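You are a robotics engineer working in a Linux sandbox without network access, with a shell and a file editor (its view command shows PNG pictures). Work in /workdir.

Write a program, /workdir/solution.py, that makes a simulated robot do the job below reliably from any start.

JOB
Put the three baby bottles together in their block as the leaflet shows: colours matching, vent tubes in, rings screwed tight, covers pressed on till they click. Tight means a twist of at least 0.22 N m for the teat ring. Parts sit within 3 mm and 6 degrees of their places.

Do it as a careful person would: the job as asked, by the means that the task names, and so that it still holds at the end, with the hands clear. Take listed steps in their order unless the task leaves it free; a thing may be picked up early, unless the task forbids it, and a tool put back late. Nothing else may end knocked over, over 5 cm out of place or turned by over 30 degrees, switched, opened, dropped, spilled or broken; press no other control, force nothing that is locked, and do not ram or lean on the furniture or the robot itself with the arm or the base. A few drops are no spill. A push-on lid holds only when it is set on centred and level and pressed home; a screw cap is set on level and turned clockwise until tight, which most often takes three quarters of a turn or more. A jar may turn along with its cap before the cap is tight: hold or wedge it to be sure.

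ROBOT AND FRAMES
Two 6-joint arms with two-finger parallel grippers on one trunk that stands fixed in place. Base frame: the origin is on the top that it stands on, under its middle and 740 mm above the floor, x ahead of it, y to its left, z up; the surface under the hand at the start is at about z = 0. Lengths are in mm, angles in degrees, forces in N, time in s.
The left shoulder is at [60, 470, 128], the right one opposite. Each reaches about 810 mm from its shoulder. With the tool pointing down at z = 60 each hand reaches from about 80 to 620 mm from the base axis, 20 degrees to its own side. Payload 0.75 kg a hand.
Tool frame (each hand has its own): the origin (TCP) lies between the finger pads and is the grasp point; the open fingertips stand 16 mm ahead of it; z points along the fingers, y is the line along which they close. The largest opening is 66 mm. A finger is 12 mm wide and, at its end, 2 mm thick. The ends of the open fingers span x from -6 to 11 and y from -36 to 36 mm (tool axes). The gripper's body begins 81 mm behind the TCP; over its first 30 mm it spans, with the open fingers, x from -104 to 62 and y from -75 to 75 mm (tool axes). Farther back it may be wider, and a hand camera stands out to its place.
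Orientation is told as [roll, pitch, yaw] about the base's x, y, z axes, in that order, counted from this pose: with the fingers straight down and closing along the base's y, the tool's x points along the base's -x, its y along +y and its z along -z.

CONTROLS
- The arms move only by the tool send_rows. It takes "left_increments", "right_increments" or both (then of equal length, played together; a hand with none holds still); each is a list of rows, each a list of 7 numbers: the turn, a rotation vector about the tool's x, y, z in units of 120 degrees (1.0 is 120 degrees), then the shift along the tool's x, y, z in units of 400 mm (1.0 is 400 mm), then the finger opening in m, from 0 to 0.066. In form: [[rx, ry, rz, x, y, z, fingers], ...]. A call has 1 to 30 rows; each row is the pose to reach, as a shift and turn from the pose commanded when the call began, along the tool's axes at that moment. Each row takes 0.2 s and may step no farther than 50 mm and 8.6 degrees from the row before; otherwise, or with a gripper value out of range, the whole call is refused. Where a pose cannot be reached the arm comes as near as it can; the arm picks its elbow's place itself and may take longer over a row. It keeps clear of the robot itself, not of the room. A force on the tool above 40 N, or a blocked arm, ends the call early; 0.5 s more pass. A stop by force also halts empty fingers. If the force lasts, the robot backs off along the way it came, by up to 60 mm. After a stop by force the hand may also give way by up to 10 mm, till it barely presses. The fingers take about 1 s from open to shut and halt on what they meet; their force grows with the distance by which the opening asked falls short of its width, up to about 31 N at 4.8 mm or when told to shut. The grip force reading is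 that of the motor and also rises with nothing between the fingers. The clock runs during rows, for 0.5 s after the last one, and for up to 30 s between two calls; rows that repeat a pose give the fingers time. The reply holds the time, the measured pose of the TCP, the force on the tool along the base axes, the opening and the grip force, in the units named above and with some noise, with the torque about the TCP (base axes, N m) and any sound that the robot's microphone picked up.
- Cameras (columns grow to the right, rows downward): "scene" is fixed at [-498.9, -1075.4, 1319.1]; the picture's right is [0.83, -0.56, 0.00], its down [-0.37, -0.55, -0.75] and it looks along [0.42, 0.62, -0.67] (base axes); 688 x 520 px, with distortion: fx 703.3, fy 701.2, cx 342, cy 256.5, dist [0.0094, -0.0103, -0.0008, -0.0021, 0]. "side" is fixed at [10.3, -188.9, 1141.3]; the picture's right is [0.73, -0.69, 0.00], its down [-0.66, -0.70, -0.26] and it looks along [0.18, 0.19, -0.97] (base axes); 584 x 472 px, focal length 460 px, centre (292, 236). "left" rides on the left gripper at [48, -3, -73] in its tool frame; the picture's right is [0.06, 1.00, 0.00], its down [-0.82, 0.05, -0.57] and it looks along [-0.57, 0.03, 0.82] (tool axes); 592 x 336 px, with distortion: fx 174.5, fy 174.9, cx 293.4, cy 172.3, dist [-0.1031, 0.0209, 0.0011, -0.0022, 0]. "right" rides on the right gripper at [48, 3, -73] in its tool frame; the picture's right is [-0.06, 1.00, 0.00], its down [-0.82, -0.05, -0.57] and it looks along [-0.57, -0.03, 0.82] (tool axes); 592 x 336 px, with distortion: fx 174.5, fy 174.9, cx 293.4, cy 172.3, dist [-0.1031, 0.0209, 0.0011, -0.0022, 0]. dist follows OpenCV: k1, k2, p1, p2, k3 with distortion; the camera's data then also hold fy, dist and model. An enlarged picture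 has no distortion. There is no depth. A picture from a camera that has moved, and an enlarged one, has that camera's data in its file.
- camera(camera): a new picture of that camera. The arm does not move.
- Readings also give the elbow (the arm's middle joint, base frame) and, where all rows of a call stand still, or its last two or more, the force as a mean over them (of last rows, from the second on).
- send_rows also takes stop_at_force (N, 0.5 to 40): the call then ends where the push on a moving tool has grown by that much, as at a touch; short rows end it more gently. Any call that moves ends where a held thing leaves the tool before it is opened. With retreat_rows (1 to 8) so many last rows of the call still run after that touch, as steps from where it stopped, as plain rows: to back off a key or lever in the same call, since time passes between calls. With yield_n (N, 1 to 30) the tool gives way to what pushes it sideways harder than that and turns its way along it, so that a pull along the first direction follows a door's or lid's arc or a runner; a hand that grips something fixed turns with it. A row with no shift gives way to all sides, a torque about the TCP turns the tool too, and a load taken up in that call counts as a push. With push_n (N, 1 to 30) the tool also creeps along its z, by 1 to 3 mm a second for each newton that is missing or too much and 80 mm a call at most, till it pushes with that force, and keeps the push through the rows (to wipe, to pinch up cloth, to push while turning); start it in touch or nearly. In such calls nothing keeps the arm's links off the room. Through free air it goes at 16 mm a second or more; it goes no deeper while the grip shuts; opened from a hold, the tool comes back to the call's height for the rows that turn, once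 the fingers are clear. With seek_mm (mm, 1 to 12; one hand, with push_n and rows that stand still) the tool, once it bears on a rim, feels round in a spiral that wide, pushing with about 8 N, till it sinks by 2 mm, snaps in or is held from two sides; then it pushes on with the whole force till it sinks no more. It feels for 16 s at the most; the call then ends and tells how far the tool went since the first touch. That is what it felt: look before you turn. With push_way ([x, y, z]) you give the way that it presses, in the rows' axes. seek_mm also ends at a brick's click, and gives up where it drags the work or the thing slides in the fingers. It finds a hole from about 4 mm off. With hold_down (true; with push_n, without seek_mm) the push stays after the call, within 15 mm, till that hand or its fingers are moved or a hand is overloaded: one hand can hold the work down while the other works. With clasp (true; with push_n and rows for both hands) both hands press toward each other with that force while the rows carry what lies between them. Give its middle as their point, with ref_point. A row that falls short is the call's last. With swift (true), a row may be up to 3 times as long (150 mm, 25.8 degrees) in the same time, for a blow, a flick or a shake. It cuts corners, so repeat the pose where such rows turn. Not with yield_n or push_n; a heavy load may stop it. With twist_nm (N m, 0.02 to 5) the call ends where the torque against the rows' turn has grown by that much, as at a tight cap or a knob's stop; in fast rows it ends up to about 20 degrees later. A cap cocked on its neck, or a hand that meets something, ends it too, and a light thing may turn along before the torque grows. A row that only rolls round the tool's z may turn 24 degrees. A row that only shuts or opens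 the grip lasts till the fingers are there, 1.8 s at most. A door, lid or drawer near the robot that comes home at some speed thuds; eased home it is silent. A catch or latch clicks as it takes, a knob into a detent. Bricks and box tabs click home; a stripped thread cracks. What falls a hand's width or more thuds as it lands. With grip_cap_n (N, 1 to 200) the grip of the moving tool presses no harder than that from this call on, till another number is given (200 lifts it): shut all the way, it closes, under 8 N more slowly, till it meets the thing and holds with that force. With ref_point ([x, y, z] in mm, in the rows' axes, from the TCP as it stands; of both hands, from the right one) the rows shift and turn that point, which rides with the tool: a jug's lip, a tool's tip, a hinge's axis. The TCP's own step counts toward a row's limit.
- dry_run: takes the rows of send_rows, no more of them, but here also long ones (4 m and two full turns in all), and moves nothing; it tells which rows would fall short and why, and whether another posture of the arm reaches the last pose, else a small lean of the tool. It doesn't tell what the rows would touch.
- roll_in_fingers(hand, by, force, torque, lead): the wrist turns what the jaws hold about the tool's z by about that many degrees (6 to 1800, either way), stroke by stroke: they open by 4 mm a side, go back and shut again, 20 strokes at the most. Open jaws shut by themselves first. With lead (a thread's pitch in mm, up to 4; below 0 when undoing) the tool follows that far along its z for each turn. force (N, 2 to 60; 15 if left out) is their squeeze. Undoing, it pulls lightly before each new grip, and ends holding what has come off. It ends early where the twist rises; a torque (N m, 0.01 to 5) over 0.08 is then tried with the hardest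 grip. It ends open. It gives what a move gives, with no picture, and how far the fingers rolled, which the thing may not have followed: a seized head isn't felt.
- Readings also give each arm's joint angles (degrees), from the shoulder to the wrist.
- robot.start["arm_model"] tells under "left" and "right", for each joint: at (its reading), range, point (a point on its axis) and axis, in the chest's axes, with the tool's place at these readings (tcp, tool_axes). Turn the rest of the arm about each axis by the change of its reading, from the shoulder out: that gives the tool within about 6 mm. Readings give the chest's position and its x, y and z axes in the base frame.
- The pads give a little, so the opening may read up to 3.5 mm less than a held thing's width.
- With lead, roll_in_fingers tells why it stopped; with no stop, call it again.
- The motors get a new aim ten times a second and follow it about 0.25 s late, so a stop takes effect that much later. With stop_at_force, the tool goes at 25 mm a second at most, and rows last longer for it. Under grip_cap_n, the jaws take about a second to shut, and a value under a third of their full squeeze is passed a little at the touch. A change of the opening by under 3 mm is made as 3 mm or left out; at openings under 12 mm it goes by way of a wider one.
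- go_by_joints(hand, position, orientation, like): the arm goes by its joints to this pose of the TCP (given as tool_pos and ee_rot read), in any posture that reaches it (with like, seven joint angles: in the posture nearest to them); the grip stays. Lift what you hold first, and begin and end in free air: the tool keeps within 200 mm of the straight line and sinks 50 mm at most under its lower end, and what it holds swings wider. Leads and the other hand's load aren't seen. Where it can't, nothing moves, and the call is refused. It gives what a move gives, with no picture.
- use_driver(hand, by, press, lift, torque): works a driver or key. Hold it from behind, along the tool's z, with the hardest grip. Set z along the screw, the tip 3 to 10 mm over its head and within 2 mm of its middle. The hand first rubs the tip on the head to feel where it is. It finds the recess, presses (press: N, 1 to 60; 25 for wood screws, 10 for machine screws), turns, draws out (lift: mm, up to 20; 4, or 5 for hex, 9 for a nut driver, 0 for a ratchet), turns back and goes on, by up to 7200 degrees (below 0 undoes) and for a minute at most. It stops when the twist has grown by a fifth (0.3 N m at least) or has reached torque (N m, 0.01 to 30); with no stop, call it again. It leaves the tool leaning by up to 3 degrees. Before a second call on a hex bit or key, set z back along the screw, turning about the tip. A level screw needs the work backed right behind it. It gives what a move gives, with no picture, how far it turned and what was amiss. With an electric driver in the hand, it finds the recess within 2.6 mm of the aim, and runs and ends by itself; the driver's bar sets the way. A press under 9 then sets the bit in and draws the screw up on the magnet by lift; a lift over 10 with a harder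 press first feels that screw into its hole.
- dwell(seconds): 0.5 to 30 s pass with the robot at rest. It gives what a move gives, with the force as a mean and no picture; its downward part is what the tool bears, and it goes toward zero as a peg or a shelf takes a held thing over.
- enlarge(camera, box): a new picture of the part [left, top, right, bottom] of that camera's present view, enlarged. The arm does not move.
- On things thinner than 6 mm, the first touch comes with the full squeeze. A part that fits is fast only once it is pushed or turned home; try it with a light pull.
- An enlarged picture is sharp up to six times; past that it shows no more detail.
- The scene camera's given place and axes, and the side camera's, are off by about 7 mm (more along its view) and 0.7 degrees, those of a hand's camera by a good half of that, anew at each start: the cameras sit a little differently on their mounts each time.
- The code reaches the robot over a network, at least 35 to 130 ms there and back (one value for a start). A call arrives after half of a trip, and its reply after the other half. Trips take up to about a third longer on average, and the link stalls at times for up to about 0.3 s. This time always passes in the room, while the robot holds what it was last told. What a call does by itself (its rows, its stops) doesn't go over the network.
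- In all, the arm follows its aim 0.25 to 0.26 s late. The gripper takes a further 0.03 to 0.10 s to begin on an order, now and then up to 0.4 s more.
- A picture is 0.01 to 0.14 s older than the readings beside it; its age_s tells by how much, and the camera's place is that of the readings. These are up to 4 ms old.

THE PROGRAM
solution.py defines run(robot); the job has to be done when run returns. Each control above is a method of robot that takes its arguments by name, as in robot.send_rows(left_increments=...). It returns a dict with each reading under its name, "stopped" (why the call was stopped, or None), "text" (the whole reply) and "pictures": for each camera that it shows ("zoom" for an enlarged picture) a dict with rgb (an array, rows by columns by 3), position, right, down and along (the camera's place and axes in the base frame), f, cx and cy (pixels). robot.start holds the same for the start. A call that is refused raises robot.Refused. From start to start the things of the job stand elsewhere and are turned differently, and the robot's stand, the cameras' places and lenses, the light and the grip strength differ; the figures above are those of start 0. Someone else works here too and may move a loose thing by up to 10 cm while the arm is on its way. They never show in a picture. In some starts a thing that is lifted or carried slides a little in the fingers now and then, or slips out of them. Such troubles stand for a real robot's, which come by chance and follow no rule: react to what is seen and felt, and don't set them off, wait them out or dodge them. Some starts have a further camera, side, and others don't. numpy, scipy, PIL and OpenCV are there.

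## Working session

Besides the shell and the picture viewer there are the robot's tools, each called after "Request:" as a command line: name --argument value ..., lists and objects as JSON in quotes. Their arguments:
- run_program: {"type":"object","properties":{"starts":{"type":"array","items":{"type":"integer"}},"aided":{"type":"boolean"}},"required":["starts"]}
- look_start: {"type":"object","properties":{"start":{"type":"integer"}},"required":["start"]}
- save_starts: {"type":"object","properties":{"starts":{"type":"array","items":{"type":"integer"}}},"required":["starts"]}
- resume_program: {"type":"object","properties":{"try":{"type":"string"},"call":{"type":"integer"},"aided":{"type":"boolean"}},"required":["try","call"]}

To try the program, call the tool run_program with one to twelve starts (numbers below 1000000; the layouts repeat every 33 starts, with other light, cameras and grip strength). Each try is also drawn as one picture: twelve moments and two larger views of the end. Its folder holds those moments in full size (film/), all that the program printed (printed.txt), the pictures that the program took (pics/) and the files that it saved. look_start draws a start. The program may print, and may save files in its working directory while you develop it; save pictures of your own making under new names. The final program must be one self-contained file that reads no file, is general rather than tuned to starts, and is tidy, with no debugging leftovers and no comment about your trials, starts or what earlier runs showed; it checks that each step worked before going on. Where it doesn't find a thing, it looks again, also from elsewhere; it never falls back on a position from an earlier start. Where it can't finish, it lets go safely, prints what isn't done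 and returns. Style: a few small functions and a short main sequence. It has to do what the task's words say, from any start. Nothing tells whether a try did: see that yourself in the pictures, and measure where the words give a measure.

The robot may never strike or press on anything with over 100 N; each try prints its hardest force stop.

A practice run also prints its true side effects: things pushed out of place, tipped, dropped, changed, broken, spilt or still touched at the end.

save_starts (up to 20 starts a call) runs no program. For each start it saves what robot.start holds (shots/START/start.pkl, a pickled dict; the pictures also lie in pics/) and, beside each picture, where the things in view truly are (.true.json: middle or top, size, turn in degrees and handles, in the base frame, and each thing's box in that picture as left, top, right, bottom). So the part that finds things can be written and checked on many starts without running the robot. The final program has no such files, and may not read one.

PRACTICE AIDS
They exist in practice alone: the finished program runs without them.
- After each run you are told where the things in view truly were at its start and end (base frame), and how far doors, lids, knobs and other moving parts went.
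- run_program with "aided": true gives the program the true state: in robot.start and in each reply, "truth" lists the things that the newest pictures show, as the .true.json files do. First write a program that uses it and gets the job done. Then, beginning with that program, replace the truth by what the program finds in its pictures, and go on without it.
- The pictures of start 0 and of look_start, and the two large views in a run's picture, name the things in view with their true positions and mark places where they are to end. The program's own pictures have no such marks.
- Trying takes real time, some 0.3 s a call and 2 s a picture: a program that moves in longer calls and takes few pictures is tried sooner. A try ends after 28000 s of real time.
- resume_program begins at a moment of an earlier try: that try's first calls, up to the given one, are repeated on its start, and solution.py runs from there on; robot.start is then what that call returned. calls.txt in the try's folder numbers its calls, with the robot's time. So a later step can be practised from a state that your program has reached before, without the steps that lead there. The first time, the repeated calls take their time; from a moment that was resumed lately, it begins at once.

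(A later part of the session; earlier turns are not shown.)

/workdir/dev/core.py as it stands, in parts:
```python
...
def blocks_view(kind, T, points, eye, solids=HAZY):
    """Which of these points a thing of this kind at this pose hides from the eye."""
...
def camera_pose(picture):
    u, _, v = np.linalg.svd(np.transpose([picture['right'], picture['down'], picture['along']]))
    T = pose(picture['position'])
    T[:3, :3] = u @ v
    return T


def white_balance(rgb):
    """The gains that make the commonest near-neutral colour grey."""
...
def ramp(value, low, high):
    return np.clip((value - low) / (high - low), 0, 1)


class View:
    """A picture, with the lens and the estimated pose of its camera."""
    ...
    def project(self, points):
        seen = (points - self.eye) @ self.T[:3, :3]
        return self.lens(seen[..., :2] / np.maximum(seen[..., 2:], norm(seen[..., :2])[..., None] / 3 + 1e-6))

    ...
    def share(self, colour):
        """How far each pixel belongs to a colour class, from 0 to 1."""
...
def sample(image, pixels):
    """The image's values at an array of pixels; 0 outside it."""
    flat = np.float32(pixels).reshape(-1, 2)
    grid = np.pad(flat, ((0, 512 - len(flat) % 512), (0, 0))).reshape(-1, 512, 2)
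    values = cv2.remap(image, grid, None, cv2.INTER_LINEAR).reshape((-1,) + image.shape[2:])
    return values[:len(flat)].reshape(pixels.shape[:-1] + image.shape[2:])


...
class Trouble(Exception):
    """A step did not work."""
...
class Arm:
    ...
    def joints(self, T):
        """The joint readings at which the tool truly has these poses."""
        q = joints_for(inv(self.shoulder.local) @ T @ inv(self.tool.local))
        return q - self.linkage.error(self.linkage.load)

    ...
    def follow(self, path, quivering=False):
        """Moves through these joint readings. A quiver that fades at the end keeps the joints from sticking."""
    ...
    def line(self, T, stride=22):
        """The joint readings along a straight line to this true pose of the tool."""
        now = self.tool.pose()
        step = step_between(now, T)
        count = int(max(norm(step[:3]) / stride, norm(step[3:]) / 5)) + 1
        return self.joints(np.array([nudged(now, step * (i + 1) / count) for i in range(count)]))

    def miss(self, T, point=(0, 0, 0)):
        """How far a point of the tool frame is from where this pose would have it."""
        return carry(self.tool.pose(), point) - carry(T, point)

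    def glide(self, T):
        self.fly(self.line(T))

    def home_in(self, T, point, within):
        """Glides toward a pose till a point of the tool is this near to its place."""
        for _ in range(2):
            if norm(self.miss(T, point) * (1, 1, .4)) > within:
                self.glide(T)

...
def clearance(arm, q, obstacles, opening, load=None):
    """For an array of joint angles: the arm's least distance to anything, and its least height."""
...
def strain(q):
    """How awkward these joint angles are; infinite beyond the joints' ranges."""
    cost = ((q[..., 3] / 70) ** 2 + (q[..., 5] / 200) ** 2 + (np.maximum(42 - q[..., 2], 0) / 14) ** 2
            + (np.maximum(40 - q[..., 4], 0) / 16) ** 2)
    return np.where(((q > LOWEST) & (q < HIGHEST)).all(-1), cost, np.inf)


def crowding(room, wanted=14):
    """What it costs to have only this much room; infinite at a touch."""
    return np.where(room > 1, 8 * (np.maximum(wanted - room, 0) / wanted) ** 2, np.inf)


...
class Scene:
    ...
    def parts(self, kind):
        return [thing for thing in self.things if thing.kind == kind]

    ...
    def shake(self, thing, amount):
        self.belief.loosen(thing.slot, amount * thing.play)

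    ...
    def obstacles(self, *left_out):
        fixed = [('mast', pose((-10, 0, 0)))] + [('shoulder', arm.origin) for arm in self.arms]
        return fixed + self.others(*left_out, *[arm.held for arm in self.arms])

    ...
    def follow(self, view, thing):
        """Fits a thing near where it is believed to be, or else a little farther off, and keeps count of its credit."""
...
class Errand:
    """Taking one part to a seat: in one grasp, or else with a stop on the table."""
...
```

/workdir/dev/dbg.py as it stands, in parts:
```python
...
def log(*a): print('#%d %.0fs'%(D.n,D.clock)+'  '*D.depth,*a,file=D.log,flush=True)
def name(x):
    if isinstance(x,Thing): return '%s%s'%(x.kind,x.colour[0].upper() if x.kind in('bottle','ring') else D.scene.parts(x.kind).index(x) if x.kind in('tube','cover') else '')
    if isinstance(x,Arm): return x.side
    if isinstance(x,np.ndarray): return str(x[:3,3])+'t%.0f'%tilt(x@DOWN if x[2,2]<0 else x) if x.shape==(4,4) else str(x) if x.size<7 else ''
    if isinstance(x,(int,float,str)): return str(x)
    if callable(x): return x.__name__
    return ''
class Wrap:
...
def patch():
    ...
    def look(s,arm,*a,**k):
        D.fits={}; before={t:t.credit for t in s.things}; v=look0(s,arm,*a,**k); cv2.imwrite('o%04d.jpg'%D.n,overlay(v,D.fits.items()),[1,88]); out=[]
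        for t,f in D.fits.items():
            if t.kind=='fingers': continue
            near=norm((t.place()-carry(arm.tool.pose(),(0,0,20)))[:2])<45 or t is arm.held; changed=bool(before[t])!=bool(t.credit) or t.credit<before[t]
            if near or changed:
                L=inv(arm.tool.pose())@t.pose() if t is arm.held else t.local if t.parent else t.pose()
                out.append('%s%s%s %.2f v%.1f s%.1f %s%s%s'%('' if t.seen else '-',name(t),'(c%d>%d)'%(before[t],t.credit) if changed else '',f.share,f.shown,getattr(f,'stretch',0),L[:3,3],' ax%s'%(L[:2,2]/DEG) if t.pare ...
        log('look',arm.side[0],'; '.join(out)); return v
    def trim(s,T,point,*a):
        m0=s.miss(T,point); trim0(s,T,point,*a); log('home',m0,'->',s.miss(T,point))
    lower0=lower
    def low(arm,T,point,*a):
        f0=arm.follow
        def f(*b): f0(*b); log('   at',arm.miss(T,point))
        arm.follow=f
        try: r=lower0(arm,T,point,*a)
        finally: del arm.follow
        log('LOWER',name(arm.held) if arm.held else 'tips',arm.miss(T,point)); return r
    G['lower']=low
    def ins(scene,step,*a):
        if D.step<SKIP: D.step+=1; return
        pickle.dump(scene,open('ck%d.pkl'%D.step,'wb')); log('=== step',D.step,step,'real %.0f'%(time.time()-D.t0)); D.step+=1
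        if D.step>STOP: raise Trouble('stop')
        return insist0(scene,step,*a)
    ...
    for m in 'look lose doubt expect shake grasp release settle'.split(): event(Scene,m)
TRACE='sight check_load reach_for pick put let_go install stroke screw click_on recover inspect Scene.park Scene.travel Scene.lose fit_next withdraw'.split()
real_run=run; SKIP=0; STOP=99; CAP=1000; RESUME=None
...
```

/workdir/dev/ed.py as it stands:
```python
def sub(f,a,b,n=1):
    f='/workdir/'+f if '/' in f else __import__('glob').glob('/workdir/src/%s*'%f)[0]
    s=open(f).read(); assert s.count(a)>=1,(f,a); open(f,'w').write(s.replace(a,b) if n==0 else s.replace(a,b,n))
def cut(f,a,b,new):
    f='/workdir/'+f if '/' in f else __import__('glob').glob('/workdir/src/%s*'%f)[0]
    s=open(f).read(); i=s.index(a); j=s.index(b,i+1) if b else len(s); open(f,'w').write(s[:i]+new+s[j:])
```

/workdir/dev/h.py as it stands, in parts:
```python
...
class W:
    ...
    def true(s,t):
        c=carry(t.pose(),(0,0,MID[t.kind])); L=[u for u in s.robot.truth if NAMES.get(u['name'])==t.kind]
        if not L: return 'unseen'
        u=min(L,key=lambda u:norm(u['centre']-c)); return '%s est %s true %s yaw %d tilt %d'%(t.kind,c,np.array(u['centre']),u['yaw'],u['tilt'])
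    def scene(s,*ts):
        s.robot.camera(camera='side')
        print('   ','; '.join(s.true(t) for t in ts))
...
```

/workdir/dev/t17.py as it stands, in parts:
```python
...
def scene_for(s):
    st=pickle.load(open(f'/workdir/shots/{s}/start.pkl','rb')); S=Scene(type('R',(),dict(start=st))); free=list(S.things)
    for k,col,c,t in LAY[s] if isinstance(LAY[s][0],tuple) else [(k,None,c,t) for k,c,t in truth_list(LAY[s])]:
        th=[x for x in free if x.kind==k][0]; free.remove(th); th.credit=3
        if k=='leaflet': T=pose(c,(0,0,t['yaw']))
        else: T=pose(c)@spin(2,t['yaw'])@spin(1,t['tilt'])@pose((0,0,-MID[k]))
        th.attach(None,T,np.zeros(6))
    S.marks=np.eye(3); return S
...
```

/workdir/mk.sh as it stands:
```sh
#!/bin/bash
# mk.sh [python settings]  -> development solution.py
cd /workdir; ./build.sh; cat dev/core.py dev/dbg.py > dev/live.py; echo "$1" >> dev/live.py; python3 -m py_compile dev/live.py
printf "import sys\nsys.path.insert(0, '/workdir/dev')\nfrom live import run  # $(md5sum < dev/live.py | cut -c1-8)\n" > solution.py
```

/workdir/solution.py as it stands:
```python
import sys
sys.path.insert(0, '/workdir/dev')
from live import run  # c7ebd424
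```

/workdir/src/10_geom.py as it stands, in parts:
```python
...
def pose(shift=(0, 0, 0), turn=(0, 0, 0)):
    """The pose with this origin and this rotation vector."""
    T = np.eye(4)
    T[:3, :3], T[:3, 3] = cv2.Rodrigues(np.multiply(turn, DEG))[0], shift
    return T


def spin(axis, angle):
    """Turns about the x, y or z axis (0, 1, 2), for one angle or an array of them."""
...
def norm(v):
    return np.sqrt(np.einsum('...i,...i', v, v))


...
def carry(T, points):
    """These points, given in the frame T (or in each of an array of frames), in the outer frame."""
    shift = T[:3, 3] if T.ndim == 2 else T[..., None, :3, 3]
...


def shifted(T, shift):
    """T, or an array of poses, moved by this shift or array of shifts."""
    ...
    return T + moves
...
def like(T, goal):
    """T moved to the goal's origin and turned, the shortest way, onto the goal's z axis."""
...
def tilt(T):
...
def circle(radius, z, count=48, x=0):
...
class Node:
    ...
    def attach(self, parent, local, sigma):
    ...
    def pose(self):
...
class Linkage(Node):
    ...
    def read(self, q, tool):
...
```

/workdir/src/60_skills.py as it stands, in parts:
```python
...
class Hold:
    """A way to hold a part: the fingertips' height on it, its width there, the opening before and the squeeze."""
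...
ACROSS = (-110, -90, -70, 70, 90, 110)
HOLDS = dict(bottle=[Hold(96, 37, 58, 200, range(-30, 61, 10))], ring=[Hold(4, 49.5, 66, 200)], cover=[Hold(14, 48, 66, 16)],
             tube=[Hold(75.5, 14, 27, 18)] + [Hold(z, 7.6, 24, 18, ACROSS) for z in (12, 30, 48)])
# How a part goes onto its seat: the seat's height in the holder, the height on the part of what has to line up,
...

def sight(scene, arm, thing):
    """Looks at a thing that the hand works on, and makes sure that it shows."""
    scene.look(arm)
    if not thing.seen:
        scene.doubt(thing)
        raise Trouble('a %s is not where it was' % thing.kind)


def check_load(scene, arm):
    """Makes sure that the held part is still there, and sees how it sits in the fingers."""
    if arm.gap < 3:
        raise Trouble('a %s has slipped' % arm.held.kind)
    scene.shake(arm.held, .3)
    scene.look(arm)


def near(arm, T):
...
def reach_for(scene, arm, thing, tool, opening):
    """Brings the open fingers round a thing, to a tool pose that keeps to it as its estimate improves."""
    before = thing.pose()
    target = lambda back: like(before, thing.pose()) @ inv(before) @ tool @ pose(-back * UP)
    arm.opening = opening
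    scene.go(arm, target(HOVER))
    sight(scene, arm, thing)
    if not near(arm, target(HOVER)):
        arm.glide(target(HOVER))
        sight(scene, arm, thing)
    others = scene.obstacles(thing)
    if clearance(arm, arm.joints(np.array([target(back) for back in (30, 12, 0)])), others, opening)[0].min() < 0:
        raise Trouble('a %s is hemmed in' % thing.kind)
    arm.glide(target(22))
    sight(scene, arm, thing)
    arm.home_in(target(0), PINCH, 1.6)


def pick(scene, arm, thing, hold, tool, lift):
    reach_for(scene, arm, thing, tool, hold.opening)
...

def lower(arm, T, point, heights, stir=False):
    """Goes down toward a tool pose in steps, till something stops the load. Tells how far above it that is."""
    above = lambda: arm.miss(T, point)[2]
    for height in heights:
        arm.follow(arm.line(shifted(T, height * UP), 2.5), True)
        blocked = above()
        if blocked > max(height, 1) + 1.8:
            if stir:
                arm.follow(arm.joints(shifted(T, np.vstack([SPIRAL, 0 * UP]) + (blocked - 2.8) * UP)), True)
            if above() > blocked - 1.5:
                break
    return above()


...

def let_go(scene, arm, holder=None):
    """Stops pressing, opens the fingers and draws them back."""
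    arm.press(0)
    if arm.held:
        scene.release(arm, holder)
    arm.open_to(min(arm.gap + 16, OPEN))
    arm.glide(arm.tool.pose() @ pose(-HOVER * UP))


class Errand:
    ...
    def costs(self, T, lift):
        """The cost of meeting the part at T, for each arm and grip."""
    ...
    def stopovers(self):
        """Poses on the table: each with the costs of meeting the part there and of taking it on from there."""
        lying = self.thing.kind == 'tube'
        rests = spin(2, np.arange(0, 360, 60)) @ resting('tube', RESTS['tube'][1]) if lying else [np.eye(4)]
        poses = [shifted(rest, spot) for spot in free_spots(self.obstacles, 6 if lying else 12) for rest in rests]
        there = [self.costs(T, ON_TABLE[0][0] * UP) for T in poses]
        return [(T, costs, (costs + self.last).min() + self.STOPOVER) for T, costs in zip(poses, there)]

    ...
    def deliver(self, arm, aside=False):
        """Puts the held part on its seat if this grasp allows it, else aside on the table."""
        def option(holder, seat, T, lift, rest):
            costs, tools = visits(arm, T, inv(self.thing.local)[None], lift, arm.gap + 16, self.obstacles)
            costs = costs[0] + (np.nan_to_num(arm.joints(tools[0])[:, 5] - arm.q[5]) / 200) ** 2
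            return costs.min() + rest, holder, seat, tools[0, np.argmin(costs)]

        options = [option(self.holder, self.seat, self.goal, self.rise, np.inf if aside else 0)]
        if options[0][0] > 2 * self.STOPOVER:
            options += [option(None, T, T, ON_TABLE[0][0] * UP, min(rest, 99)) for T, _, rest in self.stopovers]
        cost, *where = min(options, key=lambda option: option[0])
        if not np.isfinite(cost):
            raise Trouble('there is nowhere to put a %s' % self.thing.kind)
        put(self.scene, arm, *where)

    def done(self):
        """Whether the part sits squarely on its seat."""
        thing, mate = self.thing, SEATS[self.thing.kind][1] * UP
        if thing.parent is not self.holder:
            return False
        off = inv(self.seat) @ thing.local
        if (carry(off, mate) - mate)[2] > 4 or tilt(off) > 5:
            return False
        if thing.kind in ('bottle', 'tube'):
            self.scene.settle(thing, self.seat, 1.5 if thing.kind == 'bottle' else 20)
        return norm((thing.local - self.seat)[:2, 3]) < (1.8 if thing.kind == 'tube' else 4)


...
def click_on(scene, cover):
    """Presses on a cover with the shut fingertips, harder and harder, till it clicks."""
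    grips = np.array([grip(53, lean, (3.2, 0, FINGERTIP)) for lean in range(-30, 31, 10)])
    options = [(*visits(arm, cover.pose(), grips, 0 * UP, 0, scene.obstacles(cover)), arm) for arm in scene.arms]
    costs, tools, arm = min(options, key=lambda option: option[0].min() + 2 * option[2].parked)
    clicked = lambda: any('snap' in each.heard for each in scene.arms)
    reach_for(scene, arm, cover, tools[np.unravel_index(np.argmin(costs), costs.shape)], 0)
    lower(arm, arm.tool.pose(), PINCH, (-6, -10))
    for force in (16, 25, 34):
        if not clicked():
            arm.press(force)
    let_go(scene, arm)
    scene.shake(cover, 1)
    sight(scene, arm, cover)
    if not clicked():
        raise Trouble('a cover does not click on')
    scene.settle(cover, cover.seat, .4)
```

```bash
cd /workdir/dev; cat ed.py; python3 - <<'EOF'
from ed import *
cut('60',"             tube=[Hold(75.5","\n\ndef sight(",'''             tube=[Hold(77.5, 14, 27, 18)] + [Hold(z, 7.6, 24, 18, ACROSS) for z in (12, 30, 48)])
# How a part goes onto its seat: the seat's height in the holder, the height on the part of what has to line up,
# the heights above the seat at which the hand pauses in the free, and those at which the part is past a rim.
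SEATS = dict(bottle=(8, 0, (50, 28), (18.5, 13.5)), tube=(41.5, 70.5, (90, 6), ()),
             ring=(105.5, 0, (45, 15), (5.7, 1.8)), cover=(11, 0, (60, 14), (3,)))
ON_TABLE = (50, 9)
HOPS = np.vstack([0 * UP, circle(1.6, 0, 6), circle(3.1, 0, 9)])
PEEKS = np.vstack([0 * UP] + [circle(radius, z, 8) for radius in (35, 60) for z in (0, 25)])
''')
sub('60','''    scene.shake(arm.held, .3)
    scene.look(arm)
''','''    scene.shake(arm.held, .3)
    return scene.look(arm)
''')
sub('60',"arm.home_in(target(0), PINCH, 1.6)\n\n\ndef pick","arm.home_in(target(0), PINCH, 2.2)\n\n\ndef pick")
cut('60',"def lower(","def let_go(",'''def peek(scene, arm, holder, spot):
    """Looks at a spot on the holder, from a little aside if the load hides it."""
    view, load, now = check_load(scene, arm), arm.held, arm.tool.pose()
    rims = circle(27, 0, 16) + spot - PEEKS[:, None]
    shown = [sample(view.open, view.project(rim)) * ~blocks_view(load.kind, load.pose(), rim, view.eye) for rim in rims]
    q = arm.joints(shifted(now, [PEEKS / 2, PEEKS]))
    room = clearance(arm, q, scene.obstacles(), arm.gap, load)[0].min(0)
    best = np.argmin(strain(q[1]) + crowding(room) + norm(PEEKS) / 40 - 10 * np.mean(shown, 1))
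    if best:
        arm.glide(shifted(now, PEEKS[best]))
        check_load(scene, arm)
    if scene.block.shown > .18 and not (holder.seen or scene.block.seen):
        sight(scene, arm, scene.block)


def lower(arm, T):
    arm.follow(arm.line(T, 2.5), True)


def feel_past(arm, T, point, slack):
    """Lowers the load to a tool pose, hopping round on a rim that stops it. Tells at what shift it got past."""
    for aside in HOPS:
        levels = np.r_[np.arange(arm.miss(T, point)[2] + 1.9, 0, -2.5), 0]
        path = [shifted(arm.tool.pose(), 1.9 * UP)] * 2 + [shifted(T, aside + z * UP) for z in (levels[0], *levels)]
        arm.follow(arm.joints(np.array(path)), True)
        if arm.miss(T, point)[2] < slack:
            return aside


def sink(arm, T, point, rims, lead, slack):
    """Takes the load past the rims, the first of them by way of the shift `lead`. Tells whether it got to T."""
    for height, shift in zip(rims, (lead, 0)):
        aside = feel_past(arm, shifted(T, height * UP + shift), point, slack)
        if aside is None:
            return False
        T = shifted(T, aside)
    lower(arm, shifted(T, -2 * UP))
    return arm.miss(T, point)[2] < 3 + slack


def flange_lead(scene, holder):
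    """The shift that centres a ring over the flange of a tube that lies askew on the neck of this bottle."""
    offsets = [(carry(tube.pose(), 70.5 * UP) - carry(holder.pose(), 112 * UP)) * (1, 1, 0)
               for tube in scene.parts('tube') if holder and tube.parent is holder]
    return sum(offset * ramp(norm(offset), 0, 2.5) for offset in offsets)


def put(scene, arm, holder, seat, tool):
    """Sets the held part down on a seat in the holder's frame, or on the table, and lets go."""
    thing = arm.held
    mate, (high, low), rims = SEATS[thing.kind][1:] if holder else (MIDDLE[thing.kind], ON_TABLE, ())
    goal = lambda: holder.pose() @ seat if holder else seat
    target = lambda height: shifted(like(thing.pose(), goal()) @ inv(thing.local), height * UP)
    point = lambda: carry(thing.local, mate * UP)
    scene.go(arm, shifted(tool, high * UP))
    for slack in (1.8, 2.3, 2.8):
        if holder:
            peek(scene, arm, holder, carry(goal(), mate * UP))
        if not near(arm, target(high)):
            arm.glide(target(high))
            check_load(scene, arm)
        arm.glide(target(low))
        check_load(scene, arm)
        arm.home_in(target(low), point(), 1.5)
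        if sink(arm, target(0), point(), rims, flange_lead(scene, holder), slack) or not holder:
            let_go(scene, arm, holder)
            return sight(scene, arm, thing)
        arm.glide(target(high))
    raise Trouble('a %s does not go onto its seat' % thing.kind)


''')
sub('60',"there = [self.costs(T, ON_TABLE[0][0] * UP)","there = [self.costs(T, ON_TABLE[0] * UP)")
sub('60',"option(None, T, T, ON_TABLE[0][0] * UP,","option(None, T, T, ON_TABLE[0] * UP,")
sub('60',"(1.8 if thing.kind == 'tube' else 4)","(2.6 if thing.kind == 'tube' else 4)")
sub('60',"    lower(arm, arm.tool.pose(), PINCH, (-6, -10))","    lower(arm, shifted(arm.tool.pose(), -10 * UP))")
s=open('dbg.py').read()
a=s.index("    lower0=lower"); b=s.index("    def ins(")
s=s[:a]+'''    sink0=sink
    def low(arm,T,point,*a):
        f0=arm.follow
        def f(*b): f0(*b); log('   at',arm.miss(T,point))
        arm.follow=f
        try: r=sink0(arm,T,point,*a)
        finally: del arm.follow
        log('LOWER',name(arm.held),arm.miss(T,point),'lead',a[1],r); return r
    G['sink']=low
'''+s[b:]
s=s.replace("TRACE='sight ","TRACE='peek sight ").replace("<45 or t is arm.held","<75 or t is arm.held")
open('dbg.py','w').write(s)
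EOF
grep -n "return norm((thing.local" -B8 ../src/60_skills.py; grep -n "ON_TABLE" *.py | grep -v "live\|core" | head; cat t32.py; cat ../lg.sh
```

```text
def sub(f,a,b,n=1):
    f='/workdir/'+f if '/' in f else __import__('glob').glob('/workdir/src/%s*'%f)[0]
    s=open(f).read(); assert s.count(a)>=1,(f,a); open(f,'w').write(s.replace(a,b) if n==0 else s.replace(a,b,n))
def cut(f,a,b,new):
    f='/workdir/'+f if '/' in f else __import__('glob').glob('/workdir/src/%s*'%f)[0]
    s=open(f).read(); i=s.index(a); j=s.index(b,i+1) if b else len(s); open(f,'w').write(s[:i]+new+s[j:])
224-        thing, mate = self.thing, SEATS[self.thing.kind][1] * UP
225-        if thing.parent is not self.holder:
226-            return False
227-        off = inv(self.seat) @ thing.local
228-        if (carry(off, mate) - mate)[2] > 4 or tilt(off) > 5:
229-            return False
230-        if thing.kind in ('bottle', 'tube'):
231-            self.scene.settle(thing, self.seat, 1.5 if thing.kind == 'bottle' else 20)
232:        return norm((thing.local - self.seat)[:2, 3]) < (2.6 if thing.kind == 'tube' else 4)
"""true offsets during lowering"""
import pickle,sys,re,numpy as np
np.set_printoptions(precision=1,suppress=True)
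run,kind=sys.argv[1:3]; lo,hi=(int(x) for x in sys.argv[3:5]) if len(sys.argv)>3 else (0,1e9)
s,rec,ev=pickle.load(open('/workdir/runs/%s/rec.pkl'%run,'rb')); rows=[]
for l in open('/workdir/runs/%s/log.txt'%run):
    m=re.match(r'#(\d+) \S+\s+(at|LOWER) (.*)',l)
    if not m or not lo<=int(m[1])<=hi: continue
    n=int(m[1])
    if m[2]=='at':
        nm,k,r=rec[n-1]; side='left' if 'left_increments' in k else 'right'; T=r.get('truth') or []; p=np.array(r[side+'_tool_pos'])
        near={u['name']:u for u in sorted(T,key=lambda u:-np.hypot(*(np.array(u['centre'])-p)[:2])) if np.hypot(*(np.array(u['centre'])-p)[:2])<(150 if 'block' in u['name'] else 40)}
        c=lambda nm:np.array(near[nm]['centre']) if nm in near else np.full(3,np.nan)
        if kind=='bottle' and 'bottle block' in near:
            a=np.radians(near['bottle block']['yaw']); d=c('vented bottle')-c('bottle block'); u=np.array([np.cos(a),np.sin(a),0]); d=d-u*95*np.round(d@u/95)-(0,0,49); x='b%s t%s'%(d,near.get('vented bottle',{}).get('tilt'))
        elif kind=='ring': x='r%s t%s tube%s bt%s'%(c('teat ring')-c('vented bottle')-(0,0,76),near.get('teat ring',{}).get('tilt'),(c('vent tube')-c('vented bottle'))[:2],near.get('vented bottle',{}).get('tilt'))
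        elif kind=='cover': x='c%s t%s'%(c('teat cover')-c('teat ring')-(0,0,10),near.get('teat cover',{}).get('tilt'))
        elif kind=='tube': x='t%s t%s'%(c('vent tube')-c('vented bottle')-(0,0,28),near.get('vent tube',{}).get('tilt'))
        else: x=''
        rows.append('#%d %s est%s F%s %s'%(n,'STIR' if len(k[side+'_increments'])==30 else '',m[3],np.round(r[side+'_wrist_force']).astype(int),x))
    else:
        if m[3].startswith(kind): print(re.sub(r' +',' ',' | '.join(rows)).replace('[ ','[').replace('. ',' ').replace('.]',']'))
        rows=[]
#!/bin/bash
# lg.sh run from to [width]
awk -v a=$2 -v b=$3 '{n=substr($1,2)+0} n>=a&&n<=b' /workdir/runs/$1/log.txt | grep -v '> travel\|> check_load\|> sight' | sed 's/  */ /g; s/\[ /[/g; s/ \]/]/g' | cut -d' ' -f1,3- | cut -c1-${4:-260}
```

```bash
cd /workdir; ./mk.sh "CAP=750"; cat dev/t17.py; ls shots | head -50 | tr '\n' ' '; python3 - <<'EOF'
import json,glob
for s in (1,16,32,21):
    f=glob.glob('/workdir/shots/%d/pics/*scene*.true.json'%s)[0]
    T=json.load(open(f))
    T=T if isinstance(T,list) else T.get('things',T)
    print(s,[(t['name'],t.get('centre'),t.get('yaw'),t.get('tilt')) for t in T if 'tube' in t['name']])
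EOF
```

```text
from rp import *
LAY=pickle.load(open('/workdir/v/layouts.pkl','rb'))
def scene_for(s):
    st=pickle.load(open(f'/workdir/shots/{s}/start.pkl','rb')); S=Scene(type('R',(),dict(start=st))); free=list(S.things)
    for k,col,c,t in LAY[s] if isinstance(LAY[s][0],tuple) else [(k,None,c,t) for k,c,t in truth_list(LAY[s])]:
        th=[x for x in free if x.kind==k][0]; free.remove(th); th.credit=3
        if k=='leaflet': T=pose(c,(0,0,t['yaw']))
        else: T=pose(c)@spin(2,t['yaw'])@spin(1,t['tilt'])@pose((0,0,-MID[k]))
        th.attach(None,T,np.zeros(6))
    S.marks=np.eye(3); return S
def one(s):
    S=scene_for(s); out=[]; t0=time.time(); G=vars(sys.modules["rp"])
    lean=lambda L:np.arctan2(L[2,0],-L[2,2])/DEG
    def pick(scene,arm,th,hold,tool,lift):
        th.handled=True; th.attach(arm.tool,inv(tool)@th.pose(),np.zeros(6)); arm.held=th; out.append('%s%s%.0f'%(th.kind[0],arm.side[0].upper(),lean(inv(th.local)))); G['tl']=tool
    def put(scene,arm,holder,seat,tool):
        th=arm.held; arm.held=None; T=tool@th.local; th.attach(holder,inv(holder.pose())@T if holder else T,np.zeros(6)); 
        c=sum(visits(arm,T,(inv(T)@tool)[None],30*UP,30,S.obstacles(th))[0].min() for _ in [0]); out[-1]+='%s%s'%('' if holder else '*','' if c<5 else '!%.0f'%c)
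    G['pick'],G['put']=pick,put
    for kind in('bottle','tube','ring','cover'):
        for i in range(3):
            part,holder=choose(S,kind)
            try:
                install(S,part,holder)
                if kind=='ring': arm,held,tool,span=stroke_for(S,part); out.append('(%s%d,%d)'%(arm.side[0],span,round(tilt(held@DOWN))))
            except Trouble as e: out.append('XX[%s]'%e); part.attach(holder,pose((0,0,SEATS[kind][0])),np.zeros(6))
            part.fitted=True
    return '%2d %.0fs '%(s,time.time()-t0)+' '.join(out)
if __name__=='__main__':
    from multiprocessing import Pool
    for r in Pool(2).imap(one,[int(x) for x in sys.argv[1:]] or range(33)): print(r,flush=True)
0 1 10 11 12 13 14 15 16 17 18 19 2 20 21 22 23 24 25 26 27 28 29 3 30 31 32 4 5 6 7 8 9 1 [('vent tube', [397.0, 103.0, 43.0], -24.0, 0), ('vent tube', [423.0, 338.0, 16.0], 126.0, 75), ('vent tube', [297.0, 52.0, 43.0], 124.0, 0), ('tube stand', [409.0, 264.0, 42.0], -89.0, 0)]
16 [('vent tube', [408.0, 387.0, 14.0], 162.0, 83), ('vent tube', [184.0, 395.0, 43.0], -54.0, 0), ('vent tube', [467.0, 348.0, 43.0], -41.0, 0), ('tube stand', [404.0, 308.0, 42.0], -81.0, 0)]
32 [('vent tube', [271.0, 156.0, 43.0], -97.0, 0), ('vent tube', [365.0, 207.0, 14.0], 139.0, 83), ('vent tube', [328.0, 366.0, 43.0], 114.0, 0), ('tube stand', [428.0, 189.0, 42.0], -91.0, 0)]
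21 [('vent tube', [323.0, 556.0, 43.0], 114.0, 0), ('vent tube', [365.0, 204.0, 43.0], 91.0, 0), ('vent tube', [371.0, 314.0, 15.0], 93.0, 73), ('tube stand', [421.0, 354.0, 42.0], -82.0, 0)]
```

```bash
cd /workdir; python3 - <<'EOF'
import json,glob,cv2,numpy as np
rows=[]
for s in (1,16,32,21):
    row=[]
    for cam in ('scene','left','side'):
        fs=glob.glob('/workdir/shots/%d/pics/*%s*.true.json'%(s,cam))
        if not fs: row.append(np.zeros((300,400,3),np.uint8)); continue
        T=json.load(open(fs[0])); T=T if isinstance(T,list) else T.get('things',T)
        im=cv2.imread(fs[0].replace('.true.json','.png'))
        b=[t for t in T if t['name']=='vent tube' and t['tilt']>30]
        if not b: row.append(np.zeros((300,400,3),np.uint8)); continue
        k=[k for k in b[0] if 'box' in k][0]; l,t,r,bt=b[0][k]; cx,cy=(l+r)/2,(t+bt)/2
        row.append(cv2.resize(cv2.getRectSubPix(im,(100,75),(cx,cy)),(400,300),interpolation=cv2.INTER_CUBIC))
    rows.append(np.hstack(row))
cv2.imwrite('v/a.png',np.vstack(rows))
EOF
```

```text
(no output)
```

View /workdir/v/a.png

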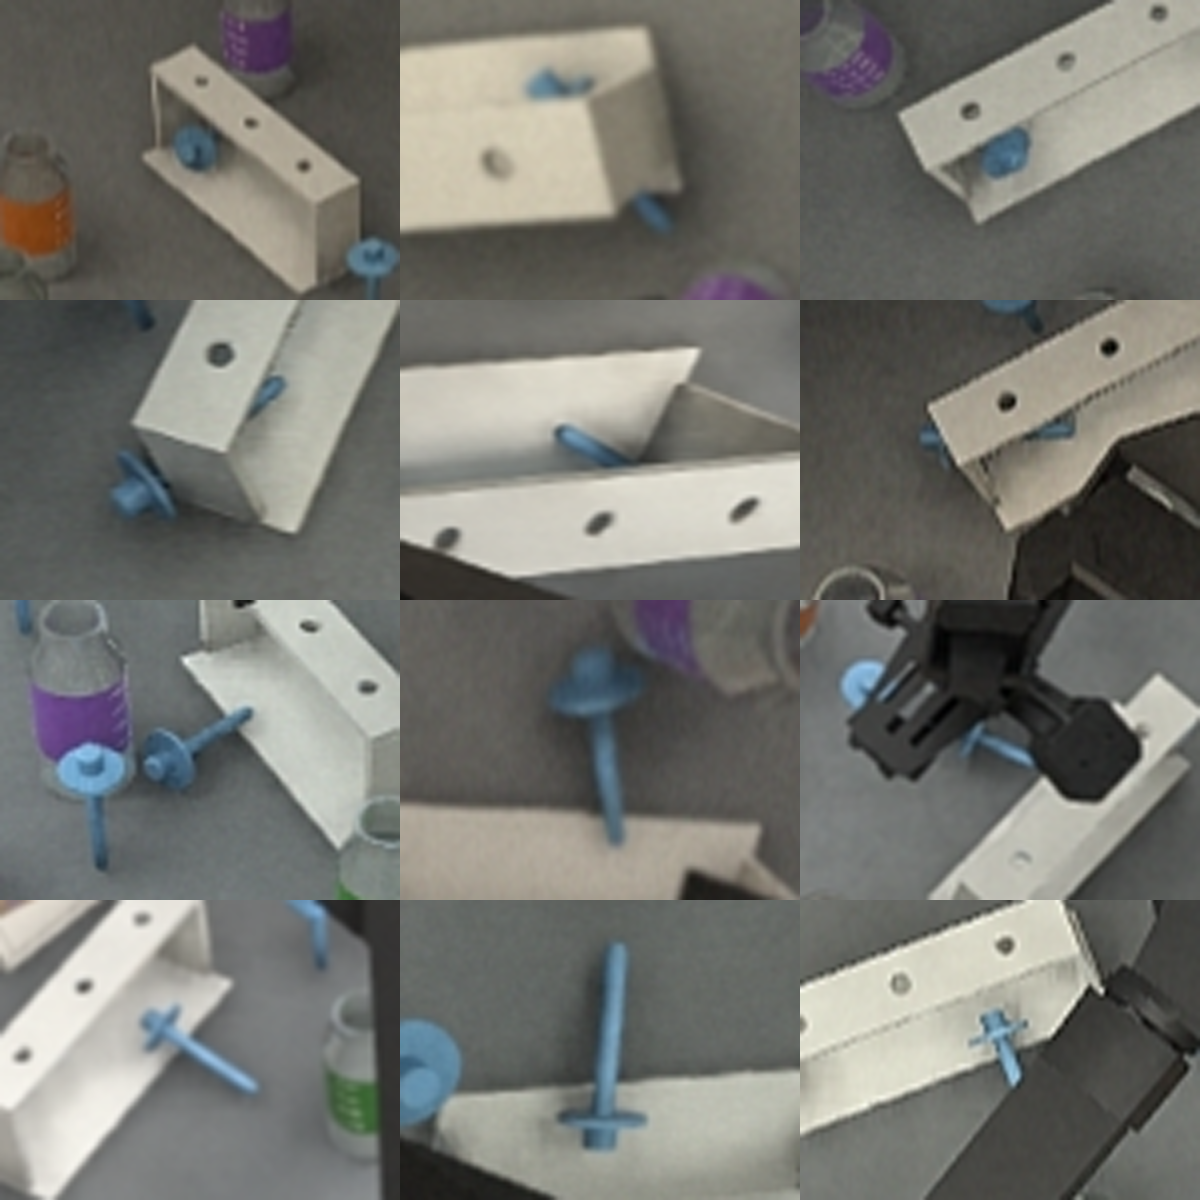

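```bash
cd /workdir/dev; export OMP_NUM_THREADS=1 OPENBLAS_NUM_THREADS=1; cat > t33.py <<'EOF'
from t17 import *
for s in (1,16,21,32):
  S=scene_for(s); th=[t for t in S.parts('tube') if tilt(t.pose())>30][0]; c=carry(th.pose(),(0,0,42.5)); tl=tilt(th.pose()); yaw=np.arctan2(th.pose()[1,2],th.pose()[0,2])/DEG
  # direction from the picture
  import json,glob
  st=pickle.load(open(f'/workdir/shots/{s}/start.pkl','rb')); best=[]
  for az in range(0,360,3):
    T=pose(c)@spin(2,az)@spin(1,tl)@pose((0,0,-42.5)); sc=0
    for cam in ('scene','side'):
        if cam not in st['pictures']: continue
        p=st['pictures'][cam]; v=View(p,type('C',(),dict(pose=lambda s,p=p:camera_pose(p)))(),white_balance(p['rgb']))
        m=cv2.GaussianBlur(v.share('blue'),(0,0),4) if az==0 or 1 else 0
        sc+=sample(m,v.project(carry(T,np.vstack([circle(12,72,12),[(0,0,z) for z in range(0,84,7)]])))).sum()
    best.append((sc,az))
  az=max(best)[1]; T=pose(c)@spin(2,az)@spin(1,tl)@pose((0,0,-42.5)); th.attach(None,T,np.zeros(6))
  for b,x in zip(S.parts('bottle'),POCKETS): b.attach(S.block,pose((x,0,8)),np.zeros(6))
  print(s,'az',az,'yaw',yaw,'knob',carry(T,(0,0,80)),'foot',T[:3,3])
  e=Errand(S,th,S.parts('bottle')[1]); print(' lift',e.lift); print(e.first); print(e.last)
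EOF
python3 t33.py
```

```text
1 az 201 yaw 126.0 knob [389.2 325.   25.7] foot [461.3 352.7   5. ]
 lift [-38.9   0.   38.9]
[[inf inf 4.7 3.  inf inf inf 5.8 4.5 4.5 inf inf inf inf inf inf inf inf inf inf inf inf inf inf inf inf inf inf inf inf inf]
 [inf inf inf inf inf inf inf inf inf inf inf inf inf inf inf inf inf inf inf inf inf inf inf inf inf inf inf inf inf inf inf]]
[[6.1 4.5 3.2 inf inf inf inf inf inf 5.8 4.2 5.9 7.9 inf inf inf inf inf inf inf inf inf inf inf inf inf inf inf inf inf inf]
 [6.  4.8 3.7 2.6 2.2 2.  2.1 1.9 1.9 2.6 3.8 5.6 7.6 inf inf inf inf inf inf inf inf inf inf inf inf inf inf inf inf inf inf]]
16 az 72 yaw 162.0 knob [419.5 422.4  18.6] foot [395.  346.9   8.8]
 lift [33.7 19.4 38.9]
[[0.6 1.1 1.8 inf inf inf inf inf 6.8 3.4 3.1 3.2 3.5 inf inf inf inf inf inf inf inf inf inf inf inf inf inf inf inf inf inf]
 [inf inf inf inf inf inf inf inf inf inf inf inf inf inf inf inf inf inf inf inf inf inf inf inf inf inf inf inf inf inf inf]]
[[6.  4.8 3.6 2.6 2.2 2.  2.1 2.  2.2 2.8 4.  5.8 7.8 inf inf inf inf inf inf inf inf inf inf inf inf inf inf inf inf inf inf]
 [6.  4.8 3.6 2.6 2.2 2.  2.6 2.2 2.2 2.8 4.1 5.8 7.8 inf inf inf inf inf inf inf inf inf inf inf inf inf inf inf inf inf inf]]
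21 az 6 yaw 93.0 knob [406.7 317.7  26. ] foot [330.6 309.8   2.6]
 lift [-19.4  33.7  38.9]
[[inf inf inf inf inf inf inf inf inf inf inf inf inf inf inf 8.7 inf inf inf 3.  0.5 2.4 inf 4.9 6.  2.7 0.7 inf inf 5.2 6. ]
 [inf inf inf inf inf inf inf inf inf inf inf inf inf inf inf inf inf inf inf inf inf inf inf inf inf inf inf inf inf inf inf]]
[[6.  4.8 3.5 2.6 2.2 2.  3.1 2.2 2.3 2.8 4.1 5.8 7.8 inf inf inf inf inf inf inf inf inf inf inf inf inf inf inf inf inf inf]
 [6.  4.8 3.5 2.6 2.2 2.  inf 2.3 2.3 2.9 4.1 5.8 7.8 inf inf inf inf inf inf inf inf inf inf inf inf inf inf inf inf inf inf]]
32 az 192 yaw 139.0 knob [328.6 199.3  18.6] foot [406.3 215.8   8.8]
 lift [38.9  0.  38.9]
[[ inf  inf  inf  inf  inf  inf  inf  inf  inf  inf  inf  inf  8.8  inf  inf  inf  inf  inf  inf  inf  inf  inf  inf  inf  inf  inf  inf  7.5 24.7  inf  inf]
 [ inf  inf  inf  inf  inf  inf  inf  inf  inf  inf  inf  inf  inf  inf  inf  inf  inf  inf  inf  inf  inf  inf  inf  inf  inf  inf  inf  inf  inf  inf  inf]]
[[6.1 4.8 3.5 2.6 2.2 2.  inf 2.3 2.3 2.9 4.1 5.8 7.8 inf inf inf inf inf inf inf inf inf inf inf inf inf inf inf inf inf inf]
 [6.  4.8 3.7 2.6 2.2 2.  2.1 1.9 2.  2.6 3.9 5.6 7.6 inf inf inf inf inf inf inf inf inf inf inf inf inf inf inf inf inf inf]]
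```

Request:
run_program --starts '[0,1,16,32]' --aided true

```text
start 0: the program ran to its end; ended at 1975 s after 750 calls; force stops 0; side effects: feed purple ring is still touched; picture: runs/028_start0/film.png
truly, at the start (base frame, mm): bottle block middle [163.0, 148.0, 15.0], turned -105.0 degrees; vented bottle middle [247.0, 561.0, 56.0], turned -42.0 degrees; vent tube middle [475.0, 453.0, 43.0], turned 106.0 degrees; vented bottle middle [300.0, 356.0, 56.0], turned 87.0 degrees; vent tube middle [504.0, 371.0, 43.0], turned 109.0 degrees; vented bottle middle [298.0, 153.0, 56.0], turned 23.0 degrees; vent tube middle [193.0, 452.0, 12.0], turned 3.0 degrees; teat ring middle [142.0, -305.0, 27.0], turned 116.0 degrees; teat cover middle [306.0, 34.0, 25.0], turned -129.0 degrees; teat ring middle [149.0, -198.0, 27.0], turned 139.0 degrees; teat cover middle [375.0, -170.0, 25.0], turned 53.0 degrees; teat ring middle [379.0, 181.0, 27.0], turned 176.0 degrees; teat cover middle [294.0, -383.0, 25.0], turned 172.0 degrees; tube stand middle [420.0, 444.0, 42.0], turned -96.0 degrees; bottle leaflet middle [586.0, 87.0, 133.0], turned -83.0 degrees; milk filters box middle [725.0, -740.0, 80.0], turned -83.0 degrees
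truly, at the end (base frame, mm): bottle block middle [164.0, 147.0, 15.0], turned -105.0 degrees; vented bottle middle [189.0, 238.0, 64.0], turned -112.0 degrees; vent tube middle [139.0, 57.0, 92.0], turned -75.0 degrees; vented bottle middle [164.0, 148.0, 64.0], turned -75.0 degrees; vent tube middle [164.0, 148.0, 92.0], turned -90.0 degrees; vented bottle middle [139.0, 56.0, 64.0], turned -132.0 degrees; vent tube middle [194.0, 246.0, 92.0], turned -71.0 degrees; teat ring middle [194.0, 246.0, 146.0], turned 106.0 degrees; teat cover middle [306.0, 34.0, 25.0], turned -129.0 degrees; teat ring middle [164.0, 148.0, 135.0], turned -124.0 degrees; teat cover middle [375.0, -170.0, 25.0], turned 53.0 degrees; teat ring middle [139.0, 56.0, 135.0], turned -160.0 degrees; teat cover middle [294.0, -383.0, 25.0], turned 172.0 degrees; tube stand middle [420.0, 444.0, 42.0], turned -96.0 degrees; bottle leaflet middle [586.0, 87.0, 133.0], turned -83.0 degrees
 f0(*b); log('   at',arm.miss(T,point))
               ~~^^^^
  File "/workdir/dev/live.py", line 705, in follow
    stopped = self.send(aims[1:] + aims[-1:] * len(FADE) + np.outer(quiver, QUIVER))
  File "/workdir/dev/live.py", line 676, in send
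    reply = self.robot.send_rows(**{self.side + '_increments': rows.tolist()}, **options)
  File "/workdir/dev/live.py", line 1711, in f
    if D.n>=CAP: raise SystemError('call cap')
                 ^^^^^^^^^^^^^^^^^^^^^^^^^^^^^
SystemError: call cap

calls 750 clock 1975 real 3923 steps 9 troubles 4 #409 a ring is not where it was; #511 a ring does not go onto its seat; #592 a ring does not go onto its seat; #672 a ring does not go onto its seat

start 1: the program ran to its end; ended at 466 s after 267 calls; force stops 0; side effects: none; picture: runs/028_start1/film.png
truly, at the start (base frame, mm): bottle block middle [291.0, -128.0, 15.0], turned -176.0 degrees; vented bottle middle [500.0, 386.0, 56.0], turned -179.0 degrees; vent tube middle [397.0, 103.0, 43.0], turned -24.0 degrees; vented bottle middle [249.0, 312.0, 56.0], turned -62.0 degrees; vent tube middle [423.0, 338.0, 16.0], turned 126.0 degrees; vented bottle middle [168.0, 216.0, 56.0], turned -77.0 degrees; vent tube middle [297.0, 52.0, 43.0], turned 124.0 degrees; teat ring middle [325.0, -279.0, 27.0], turned 94.0 degrees; teat cover middle [419.0, -285.0, 25.0], turned 64.0 degrees; teat ring middle [237.0, -379.0, 27.0], turned -69.0 degrees; teat cover middle [542.0, -422.0, 25.0], turned 127.0 degrees; teat ring middle [196.0, 71.0, 27.0], turned -144.0 degrees; teat cover middle [341.0, -564.0, 25.0], turned 75.0 degrees; tube stand middle [409.0, 264.0, 42.0], turned -89.0 degrees; spare teats box middle [725.0, 470.0, 75.0], turned -83.0 degrees
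truly, at the end (base frame, mm): bottle block middle [291.0, -128.0, 15.0], turned -176.0 degrees; vented bottle middle [500.0, 386.0, 56.0], turned -179.0 degrees; vent tube middle [397.0, 103.0, 43.0], turned -24.0 degrees; vented bottle middle [249.0, 312.0, 56.0], turned -62.0 degrees; vent tube middle [423.0, 338.0, 16.0], turned 126.0 degrees; vented bottle middle [168.0, 216.0, 56.0], turned -77.0 degrees; vent tube middle [297.0, 52.0, 43.0], turned 124.0 degrees; teat ring middle [325.0, -279.0, 27.0], turned 94.0 degrees; teat cover middle [419.0, -285.0, 25.0], turned 64.0 degrees; teat ring middle [237.0, -379.0, 27.0], turned -69.0 degrees; teat cover middle [542.0, -422.0, 25.0], turned 127.0 degrees; teat ring middle [196.0, 71.0, 27.0], turned -144.0 degrees; teat cover middle [341.0, -564.0, 25.0], turned 75.0 degrees; tube stand middle [409.0, 264.0, 42.0], turned -89.0 degrees
Stopped, because a tube is nowhere to be seen.
Not fitted: green bottle, orange bottle, purple bottle, green ring, orange ring, purple ring, blue tube, white cover, blue tube, white cover, blue tube, white cover
calls 267 clock 466 real 588 steps 1 troubles 1 #262 a tube is nowhere to be seen

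start 16: the program ran to its end; ended at 1596 s after 750 calls; force stops 0; side effects: feed cover2 is still touched; picture: runs/028_start16/film.png
truly, at the start (base frame, mm): bottle block middle [234.0, 10.0, 15.0], turned -80.0 degrees; vented bottle middle [306.0, 472.0, 56.0], turned 156.0 degrees; vent tube middle [408.0, 387.0, 14.0], turned 162.0 degrees; vented bottle middle [399.0, 26.0, 56.0], turned -49.0 degrees; vent tube middle [184.0, 395.0, 43.0], turned -54.0 degrees; vented bottle middle [291.0, 321.0, 56.0], turned 7.0 degrees; vent tube middle [467.0, 348.0, 43.0], turned -41.0 degrees; teat ring middle [155.0, -368.0, 27.0], turned -173.0 degrees; teat cover middle [162.0, -208.0, 25.0], turned -98.0 degrees; teat ring middle [400.0, -399.0, 27.0], turned 92.0 degrees; teat cover middle [269.0, -208.0, 25.0], turned -160.0 degrees; teat ring middle [375.0, -256.0, 27.0], turned 172.0 degrees; teat cover middle [272.0, -393.0, 25.0], turned 28.0 degrees; bottle leaflet middle [602.0, 78.0, 133.0], turned -90.0 degrees; tube stand middle [404.0, 308.0, 42.0], turned -81.0 degrees
truly, at the end (base frame, mm): bottle block middle [235.0, 10.0, 15.0], turned -80.0 degrees; vented bottle middle [219.0, 103.0, 64.0], turned -12.0 degrees; vent tube middle [253.0, -85.0, 92.0], turned -82.0 degrees; vented bottle middle [235.0, 10.0, 64.0], turned -162.0 degrees; vent tube middle [219.0, 103.0, 92.0], turned 173.0 degrees; vented bottle middle [252.0, -84.0, 64.0], turned -138.0 degrees; vent tube middle [235.0, 9.0, 92.0], turned 170.0 degrees; teat ring middle [219.0, 103.0, 135.0], turned 76.0 degrees; teat cover middle [235.0, 10.0, 145.0], turned -95.0 degrees; teat ring middle [235.0, 10.0, 135.0], turned -134.0 degrees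; teat cover middle [219.0, 104.0, 204.0], turned 180.0 degrees; teat ring middle [252.0, -84.0, 135.0], turned -85.0 degrees; teat cover middle [252.0, -84.0, 145.0], turned 70.0 degrees; tube stand middle [404.0, 308.0, 42.0], turned -81.0 degrees; bottle leaflet middle [602.0, 78.0, 133.0], turned -90.0 degrees
 line 712, in fly
    self.follow(path)
    ~~~~~~~~~~~^^^^^^
  File "/workdir/dev/live.py", line 705, in follow
    stopped = self.send(aims[1:] + aims[-1:] * len(FADE) + np.outer(quiver, QUIVER))
  File "/workdir/dev/live.py", line 676, in send
    reply = self.robot.send_rows(**{self.side + '_increments': rows.tolist()}, **options)
  File "/workdir/dev/live.py", line 1711, in f
    if D.n>=CAP: raise SystemError('call cap')
                 ^^^^^^^^^^^^^^^^^^^^^^^^^^^^^
SystemError: call cap

calls 750 clock 1596 real 2190 steps 12 troubles 1 #375 a tube does not sit right

start 32: the program ran to its end; ended at 1431 s after 635 calls; force stops 0; side effects: none; picture: runs/028_start32/film.png
truly, at the start (base frame, mm): bottle block middle [169.0, -48.0, 15.0], turned 73.0 degrees; vented bottle middle [300.0, 229.0, 56.0], turned 132.0 degrees; vent tube middle [271.0, 156.0, 43.0], turned -97.0 degrees; vented bottle middle [177.0, 174.0, 56.0], turned -128.0 degrees; vent tube middle [365.0, 207.0, 14.0], turned 139.0 degrees; vented bottle middle [363.0, 3.0, 56.0], turned 106.0 degrees; vent tube middle [328.0, 366.0, 43.0], turned 114.0 degrees; teat ring middle [348.0, -587.0, 27.0], turned 42.0 degrees; teat cover middle [594.0, -378.0, 25.0], turned -115.0 degrees; teat ring middle [245.0, -312.0, 27.0], turned 103.0 degrees; teat cover middle [306.0, -215.0, 25.0], turned -164.0 degrees; teat ring middle [234.0, -512.0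, 27.0], turned 180.0 degrees; teat cover middle [437.0, -303.0, 25.0], turned -39.0 degrees; tube stand middle [428.0, 189.0, 42.0], turned -91.0 degrees; bottle leaflet middle [604.0, -54.0, 133.0], turned -88.0 degrees
truly, at the end (base frame, mm): bottle block middle [169.0, -48.0, 15.0], turned 73.0 degrees; vented bottle middle [142.0, -138.0, 64.0], turned 147.0 degrees; vent tube middle [170.0, -46.0, 92.0], turned 110.0 degrees; vented bottle middle [169.0, -46.0, 64.0], turned 75.0 degrees; vent tube middle [141.0, -138.0, 92.0], turned -53.0 degrees; vented bottle middle [196.0, 44.0, 64.0], turned -11.0 degrees; vent tube middle [196.0, 45.0, 92.0], turned -49.0 degrees; teat ring middle [142.0, -138.0, 135.0], turned 9.0 degrees; teat cover middle [142.0, -138.0, 145.0], turned 28.0 degrees; teat ring middle [169.0, -46.0, 135.0], turned 176.0 degrees; teat cover middle [196.0, 44.0, 145.0], turned -138.0 degrees; teat ring middle [196.0, 44.0, 135.0], turned -34.0 degrees; teat cover middle [169.0, -46.0, 145.0], turned 11.0 degrees; tube stand middle [428.0, 189.0, 42.0], turned -91.0 degrees
calls 635 clock 1431 real 2145 steps 12 troubles 1 #243 a tube does not sit right
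```

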